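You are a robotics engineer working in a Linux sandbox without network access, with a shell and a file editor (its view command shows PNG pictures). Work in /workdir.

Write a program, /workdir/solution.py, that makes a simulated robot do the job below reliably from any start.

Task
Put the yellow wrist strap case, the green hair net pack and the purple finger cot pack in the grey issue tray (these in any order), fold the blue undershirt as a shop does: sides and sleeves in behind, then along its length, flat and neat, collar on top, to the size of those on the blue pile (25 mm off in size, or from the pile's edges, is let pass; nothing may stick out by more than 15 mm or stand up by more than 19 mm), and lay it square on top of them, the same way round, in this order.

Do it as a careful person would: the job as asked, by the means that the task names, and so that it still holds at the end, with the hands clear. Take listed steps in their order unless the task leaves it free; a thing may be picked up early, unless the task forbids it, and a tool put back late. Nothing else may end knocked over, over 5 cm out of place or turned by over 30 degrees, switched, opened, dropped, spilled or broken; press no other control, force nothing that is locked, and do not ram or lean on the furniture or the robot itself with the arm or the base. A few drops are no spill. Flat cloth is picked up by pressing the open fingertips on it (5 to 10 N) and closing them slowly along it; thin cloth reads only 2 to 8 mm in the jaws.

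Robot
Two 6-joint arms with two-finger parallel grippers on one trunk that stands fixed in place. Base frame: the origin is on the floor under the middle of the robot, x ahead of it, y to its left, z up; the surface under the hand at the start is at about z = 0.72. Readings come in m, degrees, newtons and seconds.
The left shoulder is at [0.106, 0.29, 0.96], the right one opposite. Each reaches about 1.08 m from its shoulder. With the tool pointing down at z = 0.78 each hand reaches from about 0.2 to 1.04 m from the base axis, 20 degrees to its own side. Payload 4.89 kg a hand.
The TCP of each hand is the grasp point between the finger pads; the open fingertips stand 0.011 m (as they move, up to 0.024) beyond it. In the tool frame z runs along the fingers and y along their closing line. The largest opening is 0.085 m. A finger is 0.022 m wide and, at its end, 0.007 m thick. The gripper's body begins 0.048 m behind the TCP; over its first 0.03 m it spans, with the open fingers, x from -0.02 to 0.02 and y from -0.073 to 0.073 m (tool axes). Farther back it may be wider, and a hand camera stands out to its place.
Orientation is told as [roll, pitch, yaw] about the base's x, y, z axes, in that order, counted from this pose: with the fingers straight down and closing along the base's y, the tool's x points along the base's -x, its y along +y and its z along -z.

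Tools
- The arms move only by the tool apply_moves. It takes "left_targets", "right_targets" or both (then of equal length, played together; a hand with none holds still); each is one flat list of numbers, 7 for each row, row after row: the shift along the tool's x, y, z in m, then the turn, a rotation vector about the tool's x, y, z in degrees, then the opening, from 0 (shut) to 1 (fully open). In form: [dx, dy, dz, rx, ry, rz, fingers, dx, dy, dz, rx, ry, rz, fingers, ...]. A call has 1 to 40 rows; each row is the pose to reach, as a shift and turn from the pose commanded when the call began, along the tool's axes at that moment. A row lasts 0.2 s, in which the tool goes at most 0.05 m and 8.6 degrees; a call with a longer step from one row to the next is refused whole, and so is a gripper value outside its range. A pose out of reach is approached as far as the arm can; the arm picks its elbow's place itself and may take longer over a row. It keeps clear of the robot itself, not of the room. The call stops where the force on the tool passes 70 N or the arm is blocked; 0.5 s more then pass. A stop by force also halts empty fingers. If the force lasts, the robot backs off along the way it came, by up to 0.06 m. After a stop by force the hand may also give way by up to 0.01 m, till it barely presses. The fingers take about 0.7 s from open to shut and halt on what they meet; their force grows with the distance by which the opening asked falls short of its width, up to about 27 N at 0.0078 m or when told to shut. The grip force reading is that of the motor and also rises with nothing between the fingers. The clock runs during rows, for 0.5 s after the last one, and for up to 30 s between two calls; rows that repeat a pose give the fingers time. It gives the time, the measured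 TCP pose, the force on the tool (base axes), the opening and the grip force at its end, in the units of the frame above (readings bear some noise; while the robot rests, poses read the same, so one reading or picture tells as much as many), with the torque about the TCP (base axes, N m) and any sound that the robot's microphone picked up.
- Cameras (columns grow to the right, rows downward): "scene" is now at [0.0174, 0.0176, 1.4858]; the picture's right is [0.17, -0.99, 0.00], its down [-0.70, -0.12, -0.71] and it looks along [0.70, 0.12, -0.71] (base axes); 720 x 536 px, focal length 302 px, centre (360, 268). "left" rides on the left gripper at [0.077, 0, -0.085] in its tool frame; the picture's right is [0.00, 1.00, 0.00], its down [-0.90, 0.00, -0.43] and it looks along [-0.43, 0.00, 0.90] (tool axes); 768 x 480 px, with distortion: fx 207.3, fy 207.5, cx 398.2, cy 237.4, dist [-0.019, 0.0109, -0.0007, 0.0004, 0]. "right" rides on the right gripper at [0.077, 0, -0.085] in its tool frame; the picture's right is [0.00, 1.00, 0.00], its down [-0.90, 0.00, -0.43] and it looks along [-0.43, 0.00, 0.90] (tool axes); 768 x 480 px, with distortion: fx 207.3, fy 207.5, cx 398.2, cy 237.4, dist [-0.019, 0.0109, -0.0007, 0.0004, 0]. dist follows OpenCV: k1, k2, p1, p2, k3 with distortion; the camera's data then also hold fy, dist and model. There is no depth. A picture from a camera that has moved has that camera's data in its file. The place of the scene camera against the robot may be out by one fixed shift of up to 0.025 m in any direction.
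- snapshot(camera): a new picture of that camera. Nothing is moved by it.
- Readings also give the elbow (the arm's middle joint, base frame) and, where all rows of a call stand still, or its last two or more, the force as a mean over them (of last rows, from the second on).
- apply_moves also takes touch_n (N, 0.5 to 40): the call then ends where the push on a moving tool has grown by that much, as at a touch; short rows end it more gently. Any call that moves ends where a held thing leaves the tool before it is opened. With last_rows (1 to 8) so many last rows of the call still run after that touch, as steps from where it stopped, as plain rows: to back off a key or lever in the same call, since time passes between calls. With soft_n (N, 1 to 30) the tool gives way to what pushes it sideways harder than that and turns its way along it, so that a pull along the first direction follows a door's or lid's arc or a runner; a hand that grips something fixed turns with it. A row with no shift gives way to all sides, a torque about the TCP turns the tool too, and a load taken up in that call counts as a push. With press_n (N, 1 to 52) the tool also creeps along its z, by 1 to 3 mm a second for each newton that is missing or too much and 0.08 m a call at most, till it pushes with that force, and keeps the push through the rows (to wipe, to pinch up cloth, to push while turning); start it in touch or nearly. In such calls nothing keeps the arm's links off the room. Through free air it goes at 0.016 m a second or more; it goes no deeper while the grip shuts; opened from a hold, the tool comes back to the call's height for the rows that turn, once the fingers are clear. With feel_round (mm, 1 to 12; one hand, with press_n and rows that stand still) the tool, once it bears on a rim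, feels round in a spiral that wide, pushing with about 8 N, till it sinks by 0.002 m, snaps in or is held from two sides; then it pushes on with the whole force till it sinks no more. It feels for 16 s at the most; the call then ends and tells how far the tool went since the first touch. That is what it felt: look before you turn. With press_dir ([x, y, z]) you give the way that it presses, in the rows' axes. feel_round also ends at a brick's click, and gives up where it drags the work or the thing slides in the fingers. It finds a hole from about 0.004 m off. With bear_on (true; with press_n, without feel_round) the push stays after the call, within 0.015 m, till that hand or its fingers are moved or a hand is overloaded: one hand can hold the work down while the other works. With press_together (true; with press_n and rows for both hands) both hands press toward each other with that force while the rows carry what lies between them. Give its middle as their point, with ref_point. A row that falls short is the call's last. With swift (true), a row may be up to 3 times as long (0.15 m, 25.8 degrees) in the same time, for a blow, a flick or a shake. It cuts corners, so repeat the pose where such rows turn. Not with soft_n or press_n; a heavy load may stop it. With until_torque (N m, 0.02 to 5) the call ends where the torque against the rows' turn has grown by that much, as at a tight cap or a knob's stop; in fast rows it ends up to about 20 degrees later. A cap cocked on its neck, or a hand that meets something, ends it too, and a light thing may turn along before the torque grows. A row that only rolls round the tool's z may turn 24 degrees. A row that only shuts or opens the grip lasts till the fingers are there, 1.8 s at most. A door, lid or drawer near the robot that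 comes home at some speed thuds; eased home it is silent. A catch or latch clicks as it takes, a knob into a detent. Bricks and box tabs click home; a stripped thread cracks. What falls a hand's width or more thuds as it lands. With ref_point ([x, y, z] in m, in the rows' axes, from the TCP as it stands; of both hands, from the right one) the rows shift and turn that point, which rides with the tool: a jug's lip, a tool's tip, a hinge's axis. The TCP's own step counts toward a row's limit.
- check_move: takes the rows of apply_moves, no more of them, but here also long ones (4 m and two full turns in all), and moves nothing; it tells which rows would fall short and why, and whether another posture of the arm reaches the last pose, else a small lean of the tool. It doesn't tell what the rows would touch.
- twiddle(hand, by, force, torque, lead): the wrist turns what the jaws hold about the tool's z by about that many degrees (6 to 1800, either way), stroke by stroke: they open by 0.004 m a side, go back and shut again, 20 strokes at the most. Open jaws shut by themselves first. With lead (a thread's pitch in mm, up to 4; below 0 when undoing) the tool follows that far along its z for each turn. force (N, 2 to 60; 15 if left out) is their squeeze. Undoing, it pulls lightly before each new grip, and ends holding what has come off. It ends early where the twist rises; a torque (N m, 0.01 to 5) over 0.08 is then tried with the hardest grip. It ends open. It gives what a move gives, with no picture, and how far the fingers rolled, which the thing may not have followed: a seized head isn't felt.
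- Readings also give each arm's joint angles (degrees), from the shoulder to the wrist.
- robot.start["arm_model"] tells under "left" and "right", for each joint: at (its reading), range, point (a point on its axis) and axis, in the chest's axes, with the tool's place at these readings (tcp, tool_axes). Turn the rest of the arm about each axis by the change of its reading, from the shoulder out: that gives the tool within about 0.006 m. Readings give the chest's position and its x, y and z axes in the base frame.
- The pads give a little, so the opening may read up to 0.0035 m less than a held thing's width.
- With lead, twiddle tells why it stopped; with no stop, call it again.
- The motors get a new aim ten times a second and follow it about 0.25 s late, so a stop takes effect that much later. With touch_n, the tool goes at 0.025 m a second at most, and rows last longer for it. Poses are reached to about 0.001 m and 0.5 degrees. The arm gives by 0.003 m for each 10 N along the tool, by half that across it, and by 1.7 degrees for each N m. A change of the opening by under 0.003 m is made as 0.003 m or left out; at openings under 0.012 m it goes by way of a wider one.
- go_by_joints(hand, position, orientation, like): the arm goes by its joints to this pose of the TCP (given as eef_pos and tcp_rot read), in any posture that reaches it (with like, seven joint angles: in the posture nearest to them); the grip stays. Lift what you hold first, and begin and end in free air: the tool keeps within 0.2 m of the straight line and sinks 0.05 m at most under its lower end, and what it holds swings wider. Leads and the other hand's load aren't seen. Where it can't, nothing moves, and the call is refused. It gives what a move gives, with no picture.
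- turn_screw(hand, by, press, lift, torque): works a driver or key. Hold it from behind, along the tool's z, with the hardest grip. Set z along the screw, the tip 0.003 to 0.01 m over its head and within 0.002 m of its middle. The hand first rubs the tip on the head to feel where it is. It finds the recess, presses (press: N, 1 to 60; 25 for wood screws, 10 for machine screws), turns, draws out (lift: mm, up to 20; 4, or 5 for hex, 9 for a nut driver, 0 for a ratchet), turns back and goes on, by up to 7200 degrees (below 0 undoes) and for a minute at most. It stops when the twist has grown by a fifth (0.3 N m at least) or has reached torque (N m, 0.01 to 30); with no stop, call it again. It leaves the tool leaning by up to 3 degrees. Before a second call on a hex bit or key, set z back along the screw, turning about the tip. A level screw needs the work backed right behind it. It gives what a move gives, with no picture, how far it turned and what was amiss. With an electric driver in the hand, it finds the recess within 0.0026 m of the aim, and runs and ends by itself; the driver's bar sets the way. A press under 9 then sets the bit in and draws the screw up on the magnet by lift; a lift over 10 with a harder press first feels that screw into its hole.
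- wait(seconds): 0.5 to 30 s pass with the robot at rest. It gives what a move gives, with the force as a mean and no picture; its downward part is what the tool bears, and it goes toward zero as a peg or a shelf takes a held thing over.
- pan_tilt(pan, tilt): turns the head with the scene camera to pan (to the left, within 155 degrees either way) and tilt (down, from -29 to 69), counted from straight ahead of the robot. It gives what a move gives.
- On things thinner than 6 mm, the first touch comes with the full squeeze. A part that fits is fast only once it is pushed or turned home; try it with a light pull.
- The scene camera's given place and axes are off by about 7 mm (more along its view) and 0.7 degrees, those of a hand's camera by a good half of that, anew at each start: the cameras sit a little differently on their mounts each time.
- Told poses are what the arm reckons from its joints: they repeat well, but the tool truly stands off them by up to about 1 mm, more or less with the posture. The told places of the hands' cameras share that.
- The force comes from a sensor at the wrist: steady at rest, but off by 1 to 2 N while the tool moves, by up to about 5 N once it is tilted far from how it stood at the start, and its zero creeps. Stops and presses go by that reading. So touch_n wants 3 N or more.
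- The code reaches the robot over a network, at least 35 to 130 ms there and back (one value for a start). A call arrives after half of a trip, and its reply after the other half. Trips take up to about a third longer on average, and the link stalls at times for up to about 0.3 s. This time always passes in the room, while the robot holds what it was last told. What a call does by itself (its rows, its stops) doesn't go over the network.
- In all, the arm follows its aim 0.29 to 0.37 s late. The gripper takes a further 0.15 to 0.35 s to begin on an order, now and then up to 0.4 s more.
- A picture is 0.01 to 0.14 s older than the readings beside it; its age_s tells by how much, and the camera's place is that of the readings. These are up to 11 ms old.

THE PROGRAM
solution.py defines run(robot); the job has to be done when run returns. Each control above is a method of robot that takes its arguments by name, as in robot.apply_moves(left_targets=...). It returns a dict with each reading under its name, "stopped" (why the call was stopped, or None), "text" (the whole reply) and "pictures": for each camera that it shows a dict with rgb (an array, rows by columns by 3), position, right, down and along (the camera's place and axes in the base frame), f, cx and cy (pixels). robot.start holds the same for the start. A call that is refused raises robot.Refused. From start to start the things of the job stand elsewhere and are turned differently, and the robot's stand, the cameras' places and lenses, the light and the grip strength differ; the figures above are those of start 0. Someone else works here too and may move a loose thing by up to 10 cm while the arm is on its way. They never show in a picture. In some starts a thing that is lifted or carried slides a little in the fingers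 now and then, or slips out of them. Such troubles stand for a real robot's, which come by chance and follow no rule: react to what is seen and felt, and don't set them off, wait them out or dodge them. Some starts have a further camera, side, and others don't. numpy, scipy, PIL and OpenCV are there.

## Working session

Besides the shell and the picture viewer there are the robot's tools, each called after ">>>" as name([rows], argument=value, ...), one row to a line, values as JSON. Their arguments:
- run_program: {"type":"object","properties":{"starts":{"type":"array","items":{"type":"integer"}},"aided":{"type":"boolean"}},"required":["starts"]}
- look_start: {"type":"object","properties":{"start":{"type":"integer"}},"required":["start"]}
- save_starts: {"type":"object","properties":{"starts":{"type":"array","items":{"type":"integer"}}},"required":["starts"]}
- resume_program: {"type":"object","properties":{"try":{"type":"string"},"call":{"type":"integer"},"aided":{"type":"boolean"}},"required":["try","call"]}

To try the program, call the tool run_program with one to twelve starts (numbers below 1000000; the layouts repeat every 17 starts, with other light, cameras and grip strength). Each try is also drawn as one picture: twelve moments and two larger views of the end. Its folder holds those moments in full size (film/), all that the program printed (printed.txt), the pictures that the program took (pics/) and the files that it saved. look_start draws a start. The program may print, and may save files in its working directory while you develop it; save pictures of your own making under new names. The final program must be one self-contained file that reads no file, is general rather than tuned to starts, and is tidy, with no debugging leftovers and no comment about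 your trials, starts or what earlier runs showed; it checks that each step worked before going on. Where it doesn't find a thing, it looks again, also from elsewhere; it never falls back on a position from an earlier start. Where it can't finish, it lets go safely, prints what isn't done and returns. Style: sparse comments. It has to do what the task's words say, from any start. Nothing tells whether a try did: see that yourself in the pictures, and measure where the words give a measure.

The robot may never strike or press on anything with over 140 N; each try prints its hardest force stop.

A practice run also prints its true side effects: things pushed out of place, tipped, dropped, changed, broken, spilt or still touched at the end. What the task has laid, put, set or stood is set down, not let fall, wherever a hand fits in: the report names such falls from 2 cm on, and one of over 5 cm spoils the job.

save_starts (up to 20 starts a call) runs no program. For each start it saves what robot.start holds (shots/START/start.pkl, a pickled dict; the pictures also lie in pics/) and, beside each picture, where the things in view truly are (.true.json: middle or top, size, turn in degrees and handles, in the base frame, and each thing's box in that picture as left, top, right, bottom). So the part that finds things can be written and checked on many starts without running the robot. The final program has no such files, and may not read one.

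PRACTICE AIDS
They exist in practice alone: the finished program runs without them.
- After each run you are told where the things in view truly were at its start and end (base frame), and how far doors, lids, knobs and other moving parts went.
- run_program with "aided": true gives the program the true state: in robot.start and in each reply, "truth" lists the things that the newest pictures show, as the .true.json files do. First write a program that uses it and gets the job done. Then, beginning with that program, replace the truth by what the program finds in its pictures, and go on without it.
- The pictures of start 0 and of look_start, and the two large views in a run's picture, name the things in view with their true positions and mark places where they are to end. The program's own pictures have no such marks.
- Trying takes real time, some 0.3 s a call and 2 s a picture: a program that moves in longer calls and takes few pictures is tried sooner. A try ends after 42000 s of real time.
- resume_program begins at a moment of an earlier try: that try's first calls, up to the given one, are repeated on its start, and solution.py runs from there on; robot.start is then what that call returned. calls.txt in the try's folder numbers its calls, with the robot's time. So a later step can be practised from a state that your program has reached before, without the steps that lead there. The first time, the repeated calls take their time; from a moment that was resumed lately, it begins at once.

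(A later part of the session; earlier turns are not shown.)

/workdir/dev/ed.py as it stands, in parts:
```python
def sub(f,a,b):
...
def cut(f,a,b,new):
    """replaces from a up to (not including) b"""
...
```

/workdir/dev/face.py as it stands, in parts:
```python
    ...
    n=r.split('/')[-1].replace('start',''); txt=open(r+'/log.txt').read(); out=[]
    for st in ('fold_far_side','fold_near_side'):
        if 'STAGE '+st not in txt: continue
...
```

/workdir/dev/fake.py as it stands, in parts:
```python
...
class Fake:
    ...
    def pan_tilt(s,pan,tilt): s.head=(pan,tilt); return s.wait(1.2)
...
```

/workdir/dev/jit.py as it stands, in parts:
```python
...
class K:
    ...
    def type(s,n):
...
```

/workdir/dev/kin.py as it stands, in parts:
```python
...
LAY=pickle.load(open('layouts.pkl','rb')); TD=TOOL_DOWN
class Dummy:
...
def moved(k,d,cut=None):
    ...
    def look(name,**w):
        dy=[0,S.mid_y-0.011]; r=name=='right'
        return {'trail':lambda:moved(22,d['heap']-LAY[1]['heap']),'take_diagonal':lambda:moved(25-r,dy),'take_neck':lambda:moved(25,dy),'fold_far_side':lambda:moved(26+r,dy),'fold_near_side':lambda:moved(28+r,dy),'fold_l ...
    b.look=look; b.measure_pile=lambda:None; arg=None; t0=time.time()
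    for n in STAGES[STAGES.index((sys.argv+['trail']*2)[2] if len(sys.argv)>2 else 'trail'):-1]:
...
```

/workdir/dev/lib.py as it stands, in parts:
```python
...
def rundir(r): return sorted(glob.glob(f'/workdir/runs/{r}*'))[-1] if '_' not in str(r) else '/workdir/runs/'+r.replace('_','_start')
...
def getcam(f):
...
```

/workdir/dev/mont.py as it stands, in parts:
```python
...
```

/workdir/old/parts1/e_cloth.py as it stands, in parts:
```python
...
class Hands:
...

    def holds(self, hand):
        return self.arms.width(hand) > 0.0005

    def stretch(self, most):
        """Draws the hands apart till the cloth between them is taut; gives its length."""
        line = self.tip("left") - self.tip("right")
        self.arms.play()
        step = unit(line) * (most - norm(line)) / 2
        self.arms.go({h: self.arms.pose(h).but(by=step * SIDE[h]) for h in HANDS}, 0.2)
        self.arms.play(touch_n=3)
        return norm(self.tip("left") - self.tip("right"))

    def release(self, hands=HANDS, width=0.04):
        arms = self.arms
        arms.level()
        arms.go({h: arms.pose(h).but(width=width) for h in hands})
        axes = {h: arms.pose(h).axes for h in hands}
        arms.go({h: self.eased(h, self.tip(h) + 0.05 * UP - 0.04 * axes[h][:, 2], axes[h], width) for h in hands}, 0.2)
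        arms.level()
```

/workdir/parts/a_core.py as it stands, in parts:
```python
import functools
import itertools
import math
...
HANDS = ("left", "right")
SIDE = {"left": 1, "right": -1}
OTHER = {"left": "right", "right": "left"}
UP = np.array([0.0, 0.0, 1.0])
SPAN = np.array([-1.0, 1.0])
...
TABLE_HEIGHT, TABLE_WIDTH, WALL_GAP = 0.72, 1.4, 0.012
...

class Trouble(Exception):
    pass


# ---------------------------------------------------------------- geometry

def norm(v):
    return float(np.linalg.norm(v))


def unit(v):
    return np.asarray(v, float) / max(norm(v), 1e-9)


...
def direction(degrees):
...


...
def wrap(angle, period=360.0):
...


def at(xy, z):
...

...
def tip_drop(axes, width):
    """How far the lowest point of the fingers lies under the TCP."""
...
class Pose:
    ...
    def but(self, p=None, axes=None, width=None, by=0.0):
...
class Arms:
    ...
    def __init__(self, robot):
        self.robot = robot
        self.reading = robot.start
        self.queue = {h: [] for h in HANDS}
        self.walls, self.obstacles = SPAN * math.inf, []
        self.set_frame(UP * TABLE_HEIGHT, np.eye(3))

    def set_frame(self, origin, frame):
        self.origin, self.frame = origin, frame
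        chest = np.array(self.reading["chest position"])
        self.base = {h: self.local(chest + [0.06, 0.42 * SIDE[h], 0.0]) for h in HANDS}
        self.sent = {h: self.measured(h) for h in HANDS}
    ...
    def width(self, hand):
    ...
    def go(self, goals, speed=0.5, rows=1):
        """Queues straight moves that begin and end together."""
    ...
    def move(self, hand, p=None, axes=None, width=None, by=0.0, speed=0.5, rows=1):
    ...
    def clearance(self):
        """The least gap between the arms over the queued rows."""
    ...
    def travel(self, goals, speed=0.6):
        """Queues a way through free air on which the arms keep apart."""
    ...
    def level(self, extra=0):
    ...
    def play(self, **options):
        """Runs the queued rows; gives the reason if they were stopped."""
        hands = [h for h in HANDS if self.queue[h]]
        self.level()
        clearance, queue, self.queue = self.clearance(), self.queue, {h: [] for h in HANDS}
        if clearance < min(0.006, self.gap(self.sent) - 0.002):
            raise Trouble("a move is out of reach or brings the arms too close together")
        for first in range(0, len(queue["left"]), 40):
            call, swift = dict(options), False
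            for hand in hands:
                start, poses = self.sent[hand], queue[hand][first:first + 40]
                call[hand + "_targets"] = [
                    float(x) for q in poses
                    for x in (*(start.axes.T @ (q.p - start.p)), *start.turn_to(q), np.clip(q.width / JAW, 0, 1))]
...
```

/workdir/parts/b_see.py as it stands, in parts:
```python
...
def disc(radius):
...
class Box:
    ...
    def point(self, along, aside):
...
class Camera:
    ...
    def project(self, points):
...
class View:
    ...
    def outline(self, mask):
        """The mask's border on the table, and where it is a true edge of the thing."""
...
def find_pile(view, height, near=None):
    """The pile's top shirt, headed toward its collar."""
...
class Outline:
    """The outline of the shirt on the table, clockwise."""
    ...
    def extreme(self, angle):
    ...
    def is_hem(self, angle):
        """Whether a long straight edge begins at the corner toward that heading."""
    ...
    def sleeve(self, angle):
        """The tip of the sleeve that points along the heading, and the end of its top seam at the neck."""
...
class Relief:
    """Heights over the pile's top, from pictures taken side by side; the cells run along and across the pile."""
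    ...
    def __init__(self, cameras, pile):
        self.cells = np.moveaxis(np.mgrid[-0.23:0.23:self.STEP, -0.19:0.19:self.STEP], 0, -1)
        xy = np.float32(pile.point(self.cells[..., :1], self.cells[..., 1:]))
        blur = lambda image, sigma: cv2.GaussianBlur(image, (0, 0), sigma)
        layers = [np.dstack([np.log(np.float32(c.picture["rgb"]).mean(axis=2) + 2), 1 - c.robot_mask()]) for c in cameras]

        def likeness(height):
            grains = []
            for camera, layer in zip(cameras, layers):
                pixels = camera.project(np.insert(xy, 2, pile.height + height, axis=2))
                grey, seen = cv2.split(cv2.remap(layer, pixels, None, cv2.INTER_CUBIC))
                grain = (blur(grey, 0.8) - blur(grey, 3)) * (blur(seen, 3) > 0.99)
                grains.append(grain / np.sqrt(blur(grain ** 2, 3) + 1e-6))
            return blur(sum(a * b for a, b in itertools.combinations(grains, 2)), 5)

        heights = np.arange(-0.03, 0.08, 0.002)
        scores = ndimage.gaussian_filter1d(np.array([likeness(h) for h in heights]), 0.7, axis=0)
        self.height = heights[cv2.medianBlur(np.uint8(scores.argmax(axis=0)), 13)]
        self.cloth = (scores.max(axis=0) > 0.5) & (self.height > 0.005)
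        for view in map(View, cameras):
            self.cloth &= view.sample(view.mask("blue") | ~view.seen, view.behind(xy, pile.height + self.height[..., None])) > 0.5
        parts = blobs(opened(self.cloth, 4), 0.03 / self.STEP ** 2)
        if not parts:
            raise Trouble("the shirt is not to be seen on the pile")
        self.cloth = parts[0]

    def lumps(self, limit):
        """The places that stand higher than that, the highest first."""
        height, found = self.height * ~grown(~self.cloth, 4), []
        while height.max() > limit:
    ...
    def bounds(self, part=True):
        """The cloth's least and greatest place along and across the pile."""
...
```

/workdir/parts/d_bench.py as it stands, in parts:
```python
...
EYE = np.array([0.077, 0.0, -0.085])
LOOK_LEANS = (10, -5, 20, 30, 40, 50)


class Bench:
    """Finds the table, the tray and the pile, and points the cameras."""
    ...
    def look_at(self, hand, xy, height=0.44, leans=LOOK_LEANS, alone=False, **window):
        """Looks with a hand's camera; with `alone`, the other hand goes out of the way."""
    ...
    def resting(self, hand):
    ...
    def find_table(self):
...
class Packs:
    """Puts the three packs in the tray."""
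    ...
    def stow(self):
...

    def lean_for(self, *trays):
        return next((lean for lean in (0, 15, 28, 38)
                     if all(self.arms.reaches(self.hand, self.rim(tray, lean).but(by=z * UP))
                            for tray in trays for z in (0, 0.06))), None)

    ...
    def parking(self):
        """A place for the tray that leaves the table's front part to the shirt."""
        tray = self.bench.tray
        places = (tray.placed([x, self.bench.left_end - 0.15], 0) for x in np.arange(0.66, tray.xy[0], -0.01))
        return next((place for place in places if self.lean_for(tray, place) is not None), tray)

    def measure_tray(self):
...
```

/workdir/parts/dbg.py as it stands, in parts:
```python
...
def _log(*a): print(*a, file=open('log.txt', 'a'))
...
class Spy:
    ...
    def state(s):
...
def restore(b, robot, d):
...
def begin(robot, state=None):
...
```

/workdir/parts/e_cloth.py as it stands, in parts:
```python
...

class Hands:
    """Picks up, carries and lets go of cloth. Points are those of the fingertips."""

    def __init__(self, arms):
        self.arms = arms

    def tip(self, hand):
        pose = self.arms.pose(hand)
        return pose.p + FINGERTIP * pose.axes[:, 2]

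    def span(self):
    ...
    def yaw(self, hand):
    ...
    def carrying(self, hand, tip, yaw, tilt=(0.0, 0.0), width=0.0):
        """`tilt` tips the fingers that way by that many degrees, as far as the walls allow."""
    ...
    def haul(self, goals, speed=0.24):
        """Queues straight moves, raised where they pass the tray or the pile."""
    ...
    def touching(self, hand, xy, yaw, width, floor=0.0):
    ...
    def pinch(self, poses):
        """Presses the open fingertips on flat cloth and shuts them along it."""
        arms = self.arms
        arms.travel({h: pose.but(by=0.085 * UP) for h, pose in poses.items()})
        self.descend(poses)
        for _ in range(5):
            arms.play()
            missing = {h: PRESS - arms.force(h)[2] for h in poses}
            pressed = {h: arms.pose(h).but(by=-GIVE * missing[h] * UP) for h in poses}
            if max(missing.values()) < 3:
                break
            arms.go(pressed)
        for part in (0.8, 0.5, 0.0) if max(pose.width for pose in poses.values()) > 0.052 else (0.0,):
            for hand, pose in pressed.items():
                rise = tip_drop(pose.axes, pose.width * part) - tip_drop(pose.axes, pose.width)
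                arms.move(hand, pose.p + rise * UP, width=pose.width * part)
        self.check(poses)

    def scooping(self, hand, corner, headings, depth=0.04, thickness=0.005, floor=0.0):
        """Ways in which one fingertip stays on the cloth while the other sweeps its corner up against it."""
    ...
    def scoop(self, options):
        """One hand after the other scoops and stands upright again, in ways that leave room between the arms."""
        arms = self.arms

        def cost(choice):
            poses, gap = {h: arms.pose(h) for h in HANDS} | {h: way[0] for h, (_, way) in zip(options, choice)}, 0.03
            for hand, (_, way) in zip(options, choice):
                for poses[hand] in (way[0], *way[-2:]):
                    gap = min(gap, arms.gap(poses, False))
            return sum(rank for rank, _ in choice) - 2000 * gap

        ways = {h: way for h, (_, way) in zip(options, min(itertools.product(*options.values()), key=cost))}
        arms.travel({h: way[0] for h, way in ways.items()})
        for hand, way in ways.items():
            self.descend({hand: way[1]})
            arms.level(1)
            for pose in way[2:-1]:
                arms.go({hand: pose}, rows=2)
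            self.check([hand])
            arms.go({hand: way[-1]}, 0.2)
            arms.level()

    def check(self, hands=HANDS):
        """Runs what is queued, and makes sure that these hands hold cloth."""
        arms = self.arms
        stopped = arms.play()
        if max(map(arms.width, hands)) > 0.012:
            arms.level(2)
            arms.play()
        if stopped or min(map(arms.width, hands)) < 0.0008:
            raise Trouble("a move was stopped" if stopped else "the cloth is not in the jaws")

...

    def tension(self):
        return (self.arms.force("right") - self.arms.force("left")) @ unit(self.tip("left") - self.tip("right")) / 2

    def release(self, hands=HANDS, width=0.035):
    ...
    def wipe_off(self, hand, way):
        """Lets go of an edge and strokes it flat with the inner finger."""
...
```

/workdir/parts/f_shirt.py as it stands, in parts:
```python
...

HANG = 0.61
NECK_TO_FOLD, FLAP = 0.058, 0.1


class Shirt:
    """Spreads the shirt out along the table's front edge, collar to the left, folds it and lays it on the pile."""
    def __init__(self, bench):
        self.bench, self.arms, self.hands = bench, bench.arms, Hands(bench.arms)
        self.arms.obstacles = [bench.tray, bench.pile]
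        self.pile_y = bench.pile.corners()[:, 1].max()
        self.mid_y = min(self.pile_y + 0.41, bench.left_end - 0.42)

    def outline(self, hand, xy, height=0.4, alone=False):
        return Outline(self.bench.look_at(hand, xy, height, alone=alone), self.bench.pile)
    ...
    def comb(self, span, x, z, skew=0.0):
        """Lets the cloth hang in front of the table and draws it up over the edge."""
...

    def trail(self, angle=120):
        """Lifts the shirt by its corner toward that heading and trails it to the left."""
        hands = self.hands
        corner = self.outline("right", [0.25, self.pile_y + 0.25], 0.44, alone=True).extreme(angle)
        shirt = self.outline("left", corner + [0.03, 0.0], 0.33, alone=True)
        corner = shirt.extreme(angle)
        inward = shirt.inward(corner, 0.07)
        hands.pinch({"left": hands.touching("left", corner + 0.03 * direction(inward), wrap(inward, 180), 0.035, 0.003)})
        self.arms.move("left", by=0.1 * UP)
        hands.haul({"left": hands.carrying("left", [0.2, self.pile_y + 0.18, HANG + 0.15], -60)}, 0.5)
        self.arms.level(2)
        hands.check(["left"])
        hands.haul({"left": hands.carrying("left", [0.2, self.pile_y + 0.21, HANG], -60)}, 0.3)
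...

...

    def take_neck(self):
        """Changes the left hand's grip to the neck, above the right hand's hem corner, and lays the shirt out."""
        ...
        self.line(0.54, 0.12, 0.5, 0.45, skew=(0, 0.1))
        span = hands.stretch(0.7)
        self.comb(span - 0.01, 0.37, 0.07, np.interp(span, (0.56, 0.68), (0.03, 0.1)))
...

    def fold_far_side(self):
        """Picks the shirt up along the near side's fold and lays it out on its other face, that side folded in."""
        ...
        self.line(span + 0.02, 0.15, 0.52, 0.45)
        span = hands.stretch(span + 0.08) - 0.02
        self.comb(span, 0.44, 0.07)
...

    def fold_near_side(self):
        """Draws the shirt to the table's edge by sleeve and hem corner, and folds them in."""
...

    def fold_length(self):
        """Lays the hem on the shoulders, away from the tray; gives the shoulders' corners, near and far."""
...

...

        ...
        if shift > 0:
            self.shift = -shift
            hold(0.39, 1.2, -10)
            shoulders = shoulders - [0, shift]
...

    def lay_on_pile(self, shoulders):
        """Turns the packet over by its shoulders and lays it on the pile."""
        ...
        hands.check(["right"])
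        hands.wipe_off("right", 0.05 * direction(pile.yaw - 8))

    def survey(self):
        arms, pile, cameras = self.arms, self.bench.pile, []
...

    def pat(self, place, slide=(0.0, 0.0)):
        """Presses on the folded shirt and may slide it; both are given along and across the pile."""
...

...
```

View /workdir/v/a.png

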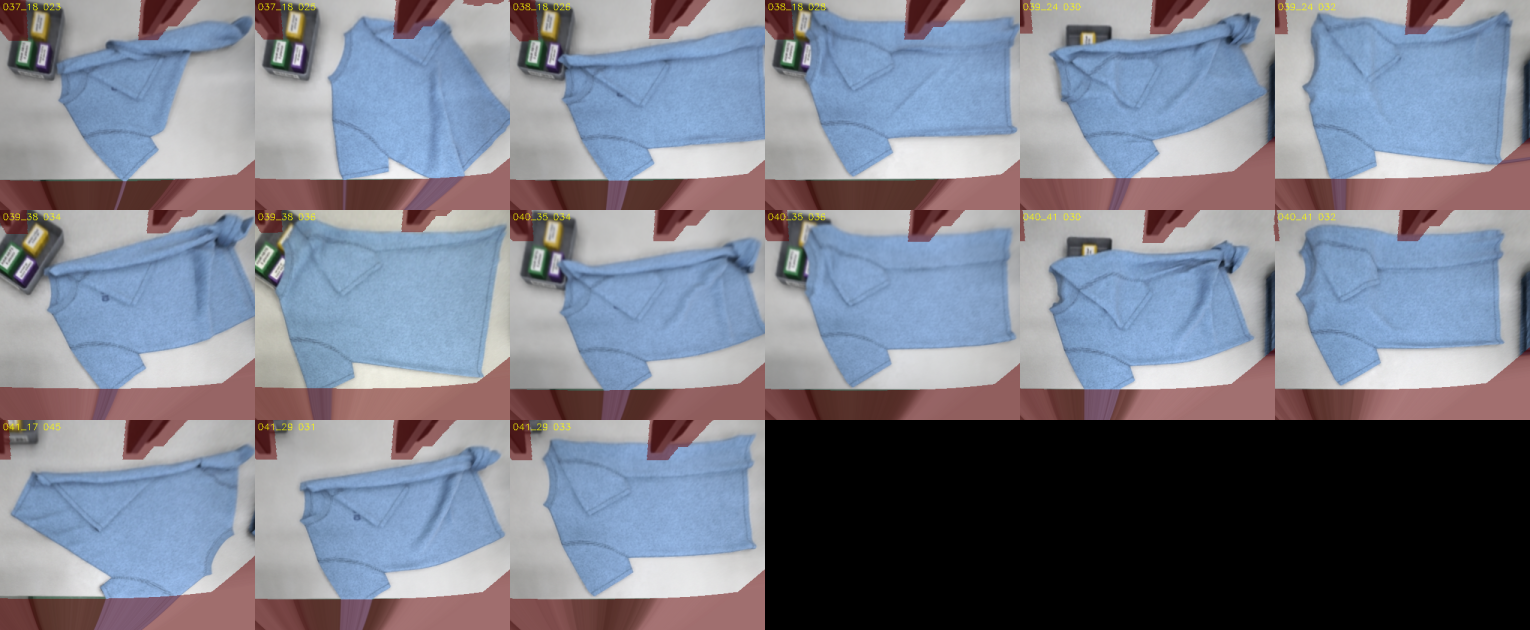

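```bash
cd /workdir/dev; cat ed.py; cat lib.py; cat fin.py; cat > e1.py <<'E'
from ed import *
A,B,D,E_,F=['/workdir/parts/'+n+'.py' for n in ('a_core','b_see','d_bench','e_cloth','f_shirt')]
E
grep -n "stretch\|touch_n=3" ../runs/0{38_start18,39_start24,39_start38,40_start35,40_start41,41_start17,41_start29}/log.txt | grep "|r" | grep "|l" | python -c "
import sys,re,numpy as np
for l in sys.stdin:
    p=[np.array(eval(x)) for x in re.findall(r'\|. (\[.*?\])',l)]; print(l[8:20],round(np.linalg.norm(p[0]-p[1]),3),re.findall(r'w0[.\d]+',l),'STOP' in l)"
```

```text
def sub(f,a,b):
    f='/workdir/'+f; s=open(f).read(); assert s.count(a)==1,(f,a,s.count(a)); open(f,'w').write(s.replace(a,b))
def cut(f,a,b,new):
    """replaces from a up to (not including) b"""
    f='/workdir/'+f; s=open(f).read(); assert s.count(a)==1,(f,a,s.count(a)); i=s.index(a); j=s.index(b,i+1) if b else len(s); open(f,'w').write(s[:i]+new+s[j:])
import glob,pickle,json,time,sys
from mont import mont
exec(''.join(open(f).read() for f in sorted(glob.glob('/workdir/parts/?_*.py'))))
def start(s): return pickle.load(open(f'/workdir/shots/{s}/start.pkl','rb'))
def truth(s): return {t['name']:t for c in ('left','right','scene') for t in json.load(open(f'/workdir/shots/{s}/pics/000_{c}.true.json'))['things']}
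def R(st): return type('R',(),{'start':st})
def show(v,polys=(),label='',mask=None,scale=1,pts=()):
    im=(v.rgb*190).clip(0,255).astype(np.uint8)[...,::-1].copy(); im[~v.seen]=im[~v.seen]//2+np.uint8([0,0,50])
    if mask is not None: im[mask&grown(~mask,1)]=(0,255,255)
    im=cv2.resize(im,None,fx=scale,fy=scale,interpolation=cv2.INTER_AREA if scale<1 else cv2.INTER_CUBIC); c=lambda p:((((np.array(p)-v.corner)/v.step+0.5)*scale-0.5)*8).astype(np.int32)
    for p in polys: cv2.polylines(im,[c(p)],True,(0,0,255),1,cv2.LINE_AA,3)
    for p in pts: cv2.circle(im,tuple(c(p[:2]).tolist()),24,(0,200,0),-1,cv2.LINE_AA,3)
    im=im.transpose(1,0,2)[::-1,::-1].copy()
    for i,l in enumerate(str(label).split('\n')): cv2.putText(im,l,(4,16+16*i),0,0.5,(0,255,255),1)
    return im
exec(open('/workdir/parts/dbg.py').read())
def rundir(r): return sorted(glob.glob(f'/workdir/runs/{r}*'))[-1] if '_' not in str(r) else '/workdir/runs/'+r.replace('_','_start')
def snaps(r): return sorted(glob.glob(rundir(r)+'/v???.pkl'))
def getcam(f):
    if isinstance(f,tuple): f=f'{rundir(f[0])}/v{f[1]:03d}.pkl'
    d=pickle.load(open(f,'rb')); b=restore(Bench.__new__(Bench),R(d['reading']),d); p=dict(d['pic'],rgb=cv2.imread(f[:-3]+'png')[...,::-1])
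    c=Camera(b.arms,d['name'],p,*b.mount.get(d['name'],())); c.b=b; c.d=d; c.T={t['name']:t for t in d['truth'] or []}; c.tag=f.split('/')[-2].replace('start','')+' '+f[-7:-4]
    t=c.T.get('blue undershirt'); c.keys=b.arms.local(t['own_corners']+[t['neck']]) if t else []; return c
"""fin.py run[,run] [last]: reliefs"""
from lib import *
import re
ims=[]
for r in sys.argv[1].split(','):
  K=re.findall(r'SURVEY (\d+)',open(rundir(r)+'/log.txt').read())
  for k in ([K[0],K[-1]][:len(K)] if sys.argv[2:] else K):
    cams=[getcam((r,int(k)-i)) for i in (2,1,0)]; c=cams[1]; p=c.b.pile; t0=time.time()
    try: R_=Relief(cams,p)
    except Trouble as e: print(r,k,e); continue
    Z=R_.height; xy=p.point(R_.cells[...,:1],R_.cells[...,1:]); a=np.uint8(cv2.remap(c.rgb,c.project(np.insert(xy,2,p.height+0.012,axis=2)),None,1).clip(0,255))[::-1,::-1,::-1].copy()
    im=cv2.applyColorMap(np.uint8((Z/0.05).clip(0,1)*255),cv2.COLORMAP_JET); im[~R_.cloth]=0; im=im[::-1,::-1].copy(); q=np.percentile(Z[~grown(~R_.cloth,4)],[10,50,90,100])*1000
    for i in (a,im): cv2.rectangle(i,*[tuple(int(v/R_.STEP) for v in (0.19+s*p.width/2,0.23+s*p.length/2)) for s in (-1,1)],(0,0,255),1)
    t=c.T.get('blue undershirt'); cv2.putText(a,c.tag+(' top %d'%((t['top_z']-0.779)*1000+.5) if t else ''),(4,16),0,0.5,(0,0,255),1); cv2.putText(im,'%d %d %d %d'%tuple(q.round()),(4,16),0,0.5,(255,255,255),1); ims+=[a,im]
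    print(r,k,'out near,right / far,left',((R_.bounds()*SPAN[:,None]-[p.length/2,p.width/2])*1000).round().tolist(),'%.1fs'%(time.time()-t0))
mont(ims,'/workdir/v/a.png',6 if len(ims)%8 else 8,scale=0.8 if len(ims)%8 else 0.7)
038_start18/ 0.681 ['w0.0065', 'w0.004'] True
038_start18/ 0.688 ['w0.0032', 'w0.004'] True
038_start18/ 0.635 ['w0.004', 'w0.0047'] True
039_start24/ 0.626 ['w0.0039', 'w0.0048'] True
039_start24/ 0.613 ['w0.0032', 'w0.0053'] True
039_start24/ 0.559 ['w0.0037', 'w0.0032'] True
039_start38/ 0.629 ['w0.0045', 'w0.0038'] True
039_start38/ 0.586 ['w0.0029', 'w0.0038'] True
039_start38/ 0.644 ['w0.0045', 'w0.0032'] True
040_start35/ 0.651 ['w0.0072', 'w0.0043'] True
040_start35/ 0.619 ['w0.0029', 'w0.0043'] True
040_start35/ 0.637 ['w0.006', 'w0.0043'] True
040_start41/ 0.642 ['w0.006', 'w0.006'] True
040_start41/ 0.613 ['w0.0029', 'w0.0056'] True
040_start41/ 0.639 ['w0.004', 'w0.0036'] True
041_start17/ 0.652 ['w0.006', 'w0.0032'] True
041_start17/ 0.68 ['w0.004', 'w0.0032'] True
041_start29/ 0.633 ['w0.004', 'w0.0044'] True
041_start29/ 0.598 ['w0.0025', 'w0.0044'] True
041_start29/ 0.638 ['w0.0044', 'w0.004'] True
```

```bash
cd /workdir/dev; cat > e1.py <<'E'
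from ed import *
A,B,D,C,F=['parts/'+n+'.py' for n in ('a_core','b_see','d_bench','e_cloth','f_shirt')]
sub(A,'import functools\n','import contextlib\nimport functools\n')
sub(A,'''class Trouble(Exception):
    pass
''','''class Trouble(Exception):
    """A step did not work."""


class Missed(Trouble):
    """A grip found no cloth, so the shirt still lies as it did."""


class WrongEnd(Trouble):
    """The right hand holds a sleeve instead of the hem."""
''')
sub(A,'''        clearance, queue, self.queue = self.clearance(), self.queue, {h: [] for h in HANDS}
''','''        clearance, queue = self.clearance(), self.queue
        self.clear()
''')
sub(A,'''        self.queue = {h: [] for h in HANDS}
        self.walls, self.obstacles = SPAN * math.inf, []
        self.set_frame(UP * TABLE_HEIGHT, np.eye(3))
''','''        self.walls, self.obstacles = SPAN * math.inf, []
        self.clear()
        self.set_frame(UP * TABLE_HEIGHT, np.eye(3))

    def clear(self):
        self.queue = {h: [] for h in HANDS}
''')
sub(C,'''        self.check(poses)

''','''        self.check_grip(poses, poses)

''')
sub(C,'            self.check([hand])\n','            self.check_grip([hand], ways)\n')
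cut(C,'    def check(self, hands=HANDS):','    def tension','''    def holds(self, hand):
        return self.arms.pose(hand).width == 0 and self.arms.width(hand) >= 0.0008

    def check(self, hands=HANDS):
        """Runs what is queued, and makes sure that these hands hold cloth."""
        arms = self.arms
        stopped = arms.play()
        if max(map(arms.width, hands)) > 0.012:
            arms.level(2)
            arms.play()
        if stopped or not all(map(self.holds, hands)):
            raise Trouble("a move was stopped" if stopped else "the cloth is not in the jaws")

    def check_grip(self, hands, to_open):
        try:
            self.check(hands)
        except Trouble as trouble:
            self.release(to_open)
            raise Missed(trouble) from None

    def stretch(self, least, most):
        """Draws the hands apart till the cloth between them is taut; gives its length."""
        for _ in range(2):
            line = self.tip("left") - self.tip("right")
            self.check()
            step = unit(line) * (most - norm(line)) / 2
            self.arms.go({h: self.arms.pose(h).but(by=step * SIDE[h]) for h in HANDS}, 0.2)
            self.arms.play(touch_n=3)
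            if self.span() > least:
                return self.span()
        raise Trouble("the hands do not hold the shirt by its ends")

''')
sub(C,'''class Hands:
''','''def retried(step):
    """Repeats a step whose grip finds no cloth."""
    def attempt(*args):
        for _ in range(2):
            with contextlib.suppress(Missed):
                return step(*args)
        return step(*args)
    return attempt


class Hands:
''')
sub(F,'''        self.mid_y = min(self.pile_y + 0.41, bench.left_end - 0.42)
''','''        self.mid_y = min(self.pile_y + 0.41, bench.left_end - 0.42)
        self.on_pile, self.face_up = False, True
''')
cut(F,'    def trail(','    def take_neck','''    def drape(self, hand):
        """Hangs the shirt from one hand and trails it along the table, to that hand's side."""
        hands, side = self.hands, SIDE[hand]
        start, end = (self.pile_y + 0.18, self.mid_y + 0.29) if hand == "left" else (self.mid_y + 0.08, self.pile_y + 0.1)
        hands.haul({hand: hands.carrying(hand, [0.2, start, HANG + 0.15], -60 * side)}, 0.5)
        self.arms.level(2)
        hands.check([hand])
        hands.haul({hand: hands.carrying(hand, [0.2, start + 0.03 * side, HANG], -60 * side)}, 0.3)
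        hands.haul({hand: hands.carrying(hand, [0.2, end, HANG - 0.4], -90 * side)}, 0.3)

    def put_down(self):
        """Lays what the hands hold on the table; tells which of them held it last."""
        arms, hands = self.arms, self.hands
        arms.clear()
        hand = next(filter(hands.holds, HANDS[::-1]), None)
        hands.release([h for h in HANDS if h != hand and arms.pose(h).width < 0.03])
        if hand:
            arms.travel({OTHER[hand]: self.bench.resting(OTHER[hand])})
            self.drape(hand)
            self.lower(hand)
        return hand

    def lower(self, hand):
        hands = self.hands
        hands.haul({hand: hands.carrying(hand, at(hands.tip(hand), 0.05), hands.yaw(hand))})
        hands.release([hand])

    @retried
    def trail(self, angle=120):
        """Lifts the shirt by its corner toward that heading and trails it to the left."""
        hands = self.hands
        corner = self.outline("right", [0.25, self.pile_y + 0.25], 0.44, alone=True).extreme(angle)
        shirt = self.outline("left", corner + [0.03, 0.0], 0.33, alone=True)
        corner = shirt.extreme(angle)
        inward = shirt.inward(corner, 0.07)
        hands.pinch({"left": hands.touching("left", corner + 0.03 * direction(inward), wrap(inward, 180), 0.035, 0.003)})
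        self.arms.move("left", by=0.1 * UP)
        self.drape("left")

    @retried
    def take_diagonal(self):
        """Adds the trailing hem corner to the sleeve in the left hand, and spreads the shirt between the two."""
        hands = self.hands
        for again in range(2):
            if again:
                hands.haul({"right": hands.carrying("right", [0.36, self.pile_y + 0.22, 0.06], hands.yaw("right"))})
                hands.release(["right"])
            corner = self.outline("right", [0.2, self.pile_y + 0.16], 0.36).extreme(-140)
            hands.scoop({"right": hands.scooping("right", corner, [50, 30, 70])})
            self.arms.move("right", by=0.05 * UP)
            self.line(0.58, 0.12, 0.52, 0.45)
            self.comb(hands.stretch(0.585, 0.76) - 0.015, 0.44, 0.16)
            if not Outline(self.bench.look("scene"), self.bench.pile).is_hem(210):
                break
        else:
            raise WrongEnd("the right hand does not get hold of the hem")
        hands.haul({"left": hands.carrying("left", at(hands.tip("left")[:2] - [0.02, 0.1], 0.07), -90)})
        hands.release(["left"])

    @retried
''')
sub(F,'hands.stretch(0.7)','hands.stretch(0.56, 0.7)')
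sub(F,'hands.stretch(span + 0.08)','hands.stretch(0.6, 0.68)')
for n in ('fold_far_side','fold_near_side','fold_length','lay_on_pile'): sub(F,'    def '+n,'    @retried\n    def '+n)
sub(F,'''        hands.wipe_off("right", 0.05 * direction(pile.yaw - 8))
''','''        hands.wipe_off("right", 0.05 * direction(pile.yaw - 8))
        self.on_pile = True
''')
cut(F,'    def pat(',None,'''    def pat(self, place):
        """Presses on the folded shirt, at a place given along and across the pile."""
        arms, pile = self.arms, self.bench.pile
        room = np.array([pile.length / 2 - 0.025, pile.width / 2 - 0.018])
        pose = self.hands.carrying("right", at(pile.point(*np.clip(place, -room, room)), pile.height),
                                   pile.yaw + 90 * (room - np.abs(place)).argmin(), width=0.02)
        if pose:
            pose = pose.but(at(pose.p, tip_drop(pose.axes, pose.width) + pile.height + 0.007))
            arms.travel({"right": pose.but(by=0.045 * UP)})
            arms.go({"right": pose}, 0.12)
            arms.move("right")
            arms.move("right", by=0.045 * UP)

    def smooth(self):
        """Pats down what stands up, and measures the shirt against the pile."""
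        pile, relief = self.bench.pile, self.survey()
        for limit in (0.029, 0.034):
            lumps = sorted(relief.lumps(limit)[:6], key=heading)
            if not lumps:
                break
            for place in lumps:
                self.pat(place)
            relief = self.survey()
        edges = relief.bounds() * SPAN[:, None] - [pile.length / 2, pile.width / 2]
        self.face_up = relief.printed
        if not self.face_up:
            raise Trouble("the collar is not on top")
        if max(np.abs(edges).max(), np.abs(edges.sum(axis=0)).max()) > LET_PASS:
            raise Trouble("the folded shirt does not match the pile's edges")
        if relief.lumps(FOLDED_HEIGHT + STAND_UP):
            raise Trouble("the folded shirt does not lie flat")

    @retried
    def take_off_pile(self):
        pile = self.bench.pile
        xy = pile.point(0.1, 0.08 if self.face_up else -0.08)
        self.hands.pinch({"right": self.hands.touching("right", xy, pile.yaw, 0.04, pile.height + 0.008)})
        self.arms.move("right", by=0.1 * UP, speed=0.2)
        self.hands.haul({"right": self.hands.carrying("right", at(pile.xy, 0.45), pile.yaw)})
        self.hands.check(["right"])
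        self.on_pile = False

    def start_over(self, wrong_end):
        """Hangs the shirt by what was its lowest corner, till the left hand holds a sleeve."""
        if self.on_pile:
            self.take_off_pile()
        hand = self.put_down()
        self.trail({"right": 90, "left": -90, None: -130}[hand])
        if (hand == "right" and not self.by_shoulder) == wrong_end:
            self.lower("left")
            self.trail(-90)

    def fold_and_lay(self):
        self.bench.robot.pan_tilt(pan=0, tilt=35)
        failure = None
        for _ in range(5):
            try:
                if failure:
                    print(f"Starting the shirt over: {failure}.")
                    self.start_over(isinstance(failure, WrongEnd))
                else:
                    self.trail()
                self.take_diagonal()
                self.take_neck()
                self.fold_far_side()
                self.fold_near_side()
                self.lay_on_pile(self.fold_length())
                return self.smooth()
            except Trouble as trouble:
                failure = trouble
        raise failure
''')
sub(F,'NECK_TO_FOLD, FLAP = 0.058, 0.1\n','NECK_TO_FOLD, FLAP = 0.058, 0.1\nLET_PASS, FOLDED_HEIGHT, STAND_UP = 0.025, 0.02, 0.019\n')
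E
grep -n "is_hem" -B3 -A6 ../parts/b_see.py | head -30; ls *.py
```

```text
309-        points = np.roll(self.points, -(self.points @ direction(angle)).argmax(), axis=0)
310-        return points, np.maximum.accumulate(np.linalg.norm(points - points[0], axis=1))
311-
312:    def is_hem(self, angle):
313-        """Whether a long straight edge begins at the corner toward that heading."""
314-        points, reach = self.onward(angle)
315-        edge = points[reach < 0.42] - points[0]
316-        return reach[-1] > 0.42 and np.abs(edge @ across(unit(edge[-1]))).max() < 0.016
317-
318-    def sleeve(self, angle):
base0.py
calls.py
cam.py
cloth.py
core_old.py
dry.py
e1.py
e2.py
e3.py
e4.py
e5.py
e6.py
e_common.py
ed.py
f1.py
f2.py
f3.py
f_bag.py
f_lay.py
face.py
fake.py
fin.py
fm.py
g0.py
jit.py
kin.py
lay.py
lib.py
load.py
m0.py
m1.py
m2.py
mklay.py
mont.py
p1.py
p2.py
p3.py
park.py
pr.py
pt.py
rp.py
rv.py
sh.py
st.py
states.py
t1.py
t2.py
t3.py
t4.py
x1.py
x2.py
x3.py
x4.py
z.py
zm.py
```

```bash
cd /workdir/dev; cp -r ../parts /workdir/parts_bak_049; cat >> e1.py <<'E'
sub(F,'''        if self.on_pile:
            self.take_off_pile()
''','''        by_shoulder = self.on_pile
        if by_shoulder:
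            self.take_off_pile()
''')
sub(F,'self.by_shoulder','by_shoulder')
sub(B,'''        self.cloth = parts[0]
''','''        self.cloth = parts[0]
        grey = cv2.remap(layers[1][..., 0], cameras[1].project(np.dstack([xy, pile.height + self.height])), None, cv2.INTER_LINEAR)
        chest = (np.abs(self.cells - [-0.02, 0]) < [0.06, 0.08]).all(axis=2)
        self.printed = (cv2.morphologyEx(blur(grey, 1), cv2.MORPH_BLACKHAT, disc(12))[chest] > 0.25).mean() > 0.03
''')
sub(D,'''        return next((place for place in places if self.lean_for(tray, place) is not None), tray)
''','''        return next((place for place in places if self.lean_for(tray, place, leans=TRAY_LEANS[:-1]) is not None), tray)
''')
sub(D,'''    def lean_for(self, *trays):
        return next((lean for lean in (0, 15, 28, 38)
''','''    def lean_for(self, *trays, leans=TRAY_LEANS):
        return next((lean for lean in leans
''')
sub(D,'LOOK_LEANS = (10, -5, 20, 30, 40, 50)\n','LOOK_LEANS = (10, -5, 20, 30, 40, 50)\nTRAY_LEANS = (0, 15, 28, 38, 46)\n')
sub(F,'            self.shift = -shift\n','')
open('/workdir/parts/g_run.py','w').write('''

# ---------------------------------------------------------------- the job

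class Job:
    def __init__(self, robot):
        self.robot, self.bench, self.packs = robot, Bench(robot), None

    def attempt(self, step, what):
        try:
            step()
            self.bench.arms.play()
            return True
        except (Trouble, self.robot.Refused) as trouble:
            print(f"Not done: {what} ({trouble}).")
            self.bench.arms.clear()
            return False

    def stow_packs(self):
        self.bench.find_table()
        self.bench.find_pile()
        self.packs = Packs(self.bench)
        self.packs.stow()

    def move_tray(self, place):
        if place and not self.packs.move_tray(place):
            raise Trouble("the tray does not follow the hand")
        self.withdraw()

    def withdraw(self):
        """Sets down what a hand still holds, and takes both hands away."""
        arms = self.bench.arms
        for hand in HANDS:
            if arms.width(hand) > arms.pose(hand).width + 0.0015:
                arms.move(hand, at(arms.pose(hand).p, 0.03), speed=0.2)
                arms.play(touch_n=4)
                arms.move(hand, width=arms.width(hand) + 0.01)
            arms.move(hand, by=max(0.0, 0.15 - arms.pose(hand).p[2]) * UP)
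        arms.travel({hand: self.bench.resting(hand) for hand in HANDS})

    def do(self):
        if self.attempt(self.stow_packs, "the packs into the tray, and so the undershirt too"):
            self.attempt(lambda: self.move_tray(self.packs.parking()), "the tray out of the undershirt's way")
            shirt = Shirt(self.bench)
            if not self.attempt(shirt.fold_and_lay, "the undershirt folded and laid on the pile"):
                self.attempt(shirt.put_down, "the undershirt back on the table")
            self.attempt(lambda: self.move_tray(self.packs.home), "the tray back in its place")
        if self.bench.left_end:
            self.attempt(self.withdraw, "the hands back at rest")


def run(robot):
    Job(robot).do()
''')
E
python e1.py && python - <<'E'
from lib import *
import re
for r in '041_29 042_29 044_29 046_29 047_29 048_29 040_35 040_41 039_38'.split():
  for k in re.findall(r'SURVEY (\d+)',open(rundir(r)+'/log.txt').read())[-1:]:
    cams=[getcam((r,int(k)-i)) for i in (2,1,0)]; c=cams[1]; p=c.b.pile
    try: s=Relief(cams,p)
    except Trouble: continue
    xy=np.float32(p.point(s.cells[...,:1],s.cells[...,1:]))
    grey=cv2.remap(np.log(np.float32(c.picture['rgb']).mean(axis=2)+2),c.project(np.dstack([xy,p.height+s.height])),None,1); m=cv2.morphologyEx(cv2.GaussianBlur(grey,(0,0),1),cv2.MORPH_BLACKHAT,disc(12))
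    print(r,s.printed,[[round((m[(np.abs(s.cells-c0)<h).all(axis=2)]>t).mean(),3) for t in (0.15,0.25,0.35)] for c0,h in (([-0.02,0],[0.06,0.08]),([-0.11,0],[0.04,0.1]))])
E
```

```text
047_29 True [[np.float64(0.144), np.float64(0.082), np.float64(0.031)], [np.float64(0.003), np.float64(0.0), np.float64(0.0)]]
048_29 True [[np.float64(0.142), np.float64(0.087), np.float64(0.032)], [np.float64(0.0), np.float64(0.0), np.float64(0.0)]]
```

```bash
cd /workdir/dev; python - <<'E'
from ed import *
sub('parts/b_see.py','> 0.25).mean() > 0.03','> 0.2).mean() > 0.025')
sub('parts/f_shirt.py','for _ in range(5):\n            try','for _ in range(ROUNDS):\n            try')
sub('parts/f_shirt.py','HANG = 0.61\n','ROUNDS = 4\nHANG = 0.61\n')
sub('dev/kin.py',"        dy=[0,S.mid_y-0.011]; r=name=='right'\n","        dy=[0,S.mid_y-0.011]; r=name=='right'\n        if 'shift' in sys._getframe(1).f_locals: S.shift=-max(0,sys._getframe(1).f_locals['shift'])\n")
E
cat > m0.py <<'E'
STAGES=['trail','take_diagonal','take_neck','fold_far_side','fold_near_side','fold_length','lay_on_pile','smooth']
def chain(robot,first,last='smooth',arg=None):
    s=Shirt(begin(robot))
    for n in STAGES[STAGES.index(first):STAGES.index(last)+1]: arg=getattr(s,n)(*([] if arg is None else [arg]))
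    return s
def _stage(n,f):
    def g(s,*a):
        s.arms.play(); _log('STAGE',n,'t',s.arms.reading['time_s'],a[0].round(4).tolist() if n=='lay_on_pile' else None); return f(s,*a)
    return g
for _n in STAGES+['take_off_pile']: setattr(Shirt,_n,_stage(_n,getattr(Shirt,_n)))
_fal=Shirt.fold_and_lay
def _spyfal(s): _log('STATE',s.bench.robot.state()); return _fal(s)
Shirt.fold_and_lay=_spyfal
def _tinit(s,*a): _log('TROUBLE',type(s).__name__,*a,*[f'{q.name}:{q.lineno}' for q in _tb.extract_stack()[-5:-1]])
Trouble.__init__=_tinit
ROUNDS=2
E
cat > m1.py <<'E'
@logged
def run(robot):
    r=Spy(robot); j=Job(r); r.bench=j.bench; j.do()
E
cat > kin2.py <<'E'
"""recovery moves and tray return on the dummy"""
from kin import *
for s in eval(sys.argv[1]):
    d=LAY[s]; b=restore(Bench.__new__(Bench),Dummy(start(s)),d); a=b.arms; P=Packs(b); home=b.tray; b.tray=P.parking(); a.travel({h:b.resting(h) for h in HANDS}); a.play(); S=Shirt(b); out=[]; dy=[0,S.mid_y-0.011]
    b.look=lambda name,**w: moved(24,dy)
    def both(x,z):
        a.travel({h:b.resting(h).but(width=0.0) for h in HANDS}); a.play(); S.line(0.6,0.12,0.5); S.line(0.6,x,z); a.play(); S.start_over(False)
    def pile(): a.travel({h:b.resting(h) for h in HANDS}); a.play(); S.on_pile=True; S.start_over(False)
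    def tray(): a.travel({h:b.resting(h) for h in HANDS}); P.measure_tray=lambda:(b.look_at(P.hand,b.tray.xy,0.3),b.tray)[1]; a.width=lambda h:0.004; assert P.move_tray(home)
    for n,f in dict(none=lambda:S.start_over(False),left=lambda:S.start_over(False),front=lambda:both(-0.08,0.08),far=lambda:both(0.44,0.1),pile=pile,tray=tray).items():
        open('log.txt','w')
        try: f(); a.play()
        except Trouble as e:
            out.append((n,[q.name for q in traceback.extract_tb(e.__traceback__)[1:]],str(e)[:45],open('log.txt').read().split('] ',1)[-1].replace('array','').replace(' ','').strip()))
            b.robot.l=dict(start(s),stopped=None); a.reading=b.robot.l; a.clear(); a.set_frame(a.origin,a.frame)
    print(s,*out,sep='\n   ')
E
nproc; (python kin.py '[0,1,7,12]' &  python kin2.py '[0,1,2,3,4,5,6,7,8,9,10,11,12,15,16]'; wait)
```

```text
2
0 mid 0.08 t 122.0 cpu 3
1 mid 0.04 t 121.2 cpu 2
7 mid 0.08 t 121.0 cpu 2
12 mid 0.02 t 121.2 cpu 2
0
   ('front', ['<lambda>', 'both', 'start_over', 'attempt', 'trail', 'outline', 'look_at', 'vantage'], 'the left camera cannot be brought to look at ', '')
   ('far', ['<lambda>', 'both', 'start_over', 'attempt', 'trail', 'outline', 'look_at', 'vantage'], 'the left camera cannot be brought to look at ', '')
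   ('pile', ['pile', 'start_over', 'attempt', 'trail', 'outline', 'look_at', 'vantage'], 'the left camera cannot be brought to look at ', '')
1
   ('front', ['<lambda>', 'both', 'start_over', 'attempt', 'trail', 'touching'], 'the left hand cannot get at the cloth at [0.3', '')
   ('far', ['<lambda>', 'both', 'start_over', 'attempt', 'trail', 'touching'], 'the left hand cannot get at the cloth at [0.3', '')
   ('pile', ['pile', 'start_over', 'attempt', 'take_off_pile', 'pinch', '_spyplay', 'play'], 'a move is out of reach or brings the arms too', "('left',([0.098,0.325,0.33]),([0.17,-0.03,-0.98]),True,15)('right',([0.467,-0.438,0.172]),([0.,-0.,-1.]),False,-8)")
2
   ('front', ['<lambda>', 'both', 'start_over', 'put_down', 'drape', 'haul'], 'the hands do not reach far enough to handle t', '')
   ('far', ['<lambda>', 'both', 'start_over', 'put_down', 'drape', 'haul'], 'the hands do not reach far enough to handle t', '')
   ('pile', ['pile', 'start_over', 'put_down', 'drape', 'haul'], 'the hands do not reach far enough to handle t', '')
3
4
5
   ('front', ['<lambda>', 'both', 'start_over', 'attempt', 'trail', 'touching'], 'the left hand cannot get at the cloth at [0.3', '')
   ('far', ['<lambda>', 'both', 'start_over', 'attempt', 'trail', 'touching'], 'the left hand cannot get at the cloth at [0.3', '')
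   ('pile', ['pile', 'start_over', 'attempt', 'trail', 'touching'], 'the left hand cannot get at the cloth at [0.3', '')
6
   ('front', ['<lambda>', 'both', 'start_over', 'attempt', 'trail', 'touching'], 'the left hand cannot get at the cloth at [0.3', '')
   ('far', ['<lambda>', 'both', 'start_over', 'attempt', 'trail', 'touching'], 'the left hand cannot get at the cloth at [0.3', '')
   ('pile', ['pile', 'start_over', 'attempt', 'trail', 'touching'], 'the left hand cannot get at the cloth at [0.3', '')
7
   ('front', ['<lambda>', 'both', 'start_over', 'attempt', 'trail', 'touching'], 'the left hand cannot get at the cloth at [0.3', '')
   ('far', ['<lambda>', 'both', 'start_over', 'attempt', 'trail', 'touching'], 'the left hand cannot get at the cloth at [0.3', '')
   ('pile', ['pile', 'start_over', 'attempt', 'trail', 'touching'], 'the left hand cannot get at the cloth at [0.3', '')
8
   ('front', ['<lambda>', 'both', 'start_over', 'attempt', 'trail', 'touching'], 'the left hand cannot get at the cloth at [0.3', '')
   ('far', ['<lambda>', 'both', 'start_over', 'attempt', 'trail', 'touching'], 'the left hand cannot get at the cloth at [0.3', '')
   ('pile', ['pile', 'start_over', 'attempt', 'trail', 'touching'], 'the left hand cannot get at the cloth at [0.3', '')
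9
   ('front', ['<lambda>', 'both', 'start_over', 'attempt', 'trail', 'touching'], 'the left hand cannot get at the cloth at [0.3', '')
   ('far', ['<lambda>', 'both', 'start_over', 'attempt', 'trail', 'touching'], 'the left hand cannot get at the cloth at [0.3', '')
   ('pile', ['pile', 'start_over', 'attempt', 'trail', 'touching'], 'the left hand cannot get at the cloth at [0.3', '')
10
11
   ('front', ['<lambda>', 'both', 'start_over', 'attempt', 'trail', 'touching'], 'the left hand cannot get at the cloth at [0.3', '')
   ('far', ['<lambda>', 'both', 'start_over', 'attempt', 'trail', 'touching'], 'the left hand cannot get at the cloth at [0.3', '')
   ('pile', ['pile', 'start_over', 'attempt', 'trail', 'touching'], 'the left hand cannot get at the cloth at [0.3', '')
12
   ('front', ['<lambda>', 'both', 'start_over', 'attempt', 'trail', 'touching'], 'the left hand cannot get at the cloth at [0.3', '')
   ('far', ['<lambda>', 'both', 'start_over', 'attempt', 'trail', 'touching'], 'the left hand cannot get at the cloth at [0.3', '')
   ('pile', ['pile', 'start_over', 'attempt', 'trail', 'touching'], 'the left hand cannot get at the cloth at [0.3', '')
15
   ('front', ['<lambda>', 'both', 'start_over', 'attempt', 'trail', 'touching'], 'the left hand cannot get at the cloth at [0.3', '')
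   ('far', ['<lambda>', 'both', 'start_over', 'attempt', 'trail', 'touching'], 'the left hand cannot get at the cloth at [0.3', '')
   ('pile', ['pile', 'start_over', 'attempt', 'trail', 'touching'], 'the left hand cannot get at the cloth at [0.3', '')
16
   ('front', ['<lambda>', 'both', 'start_over', 'attempt', 'trail', 'touching'], 'the left hand cannot get at the cloth at [0.3', '')
   ('far', ['<lambda>', 'both', 'start_over', 'attempt', 'trail', 'touching'], 'the left hand cannot get at the cloth at [0.3', '')
   ('pile', ['pile', 'start_over', 'attempt', 'trail', 'touching'], 'the left hand cannot get at the cloth at [0.3', '')
```

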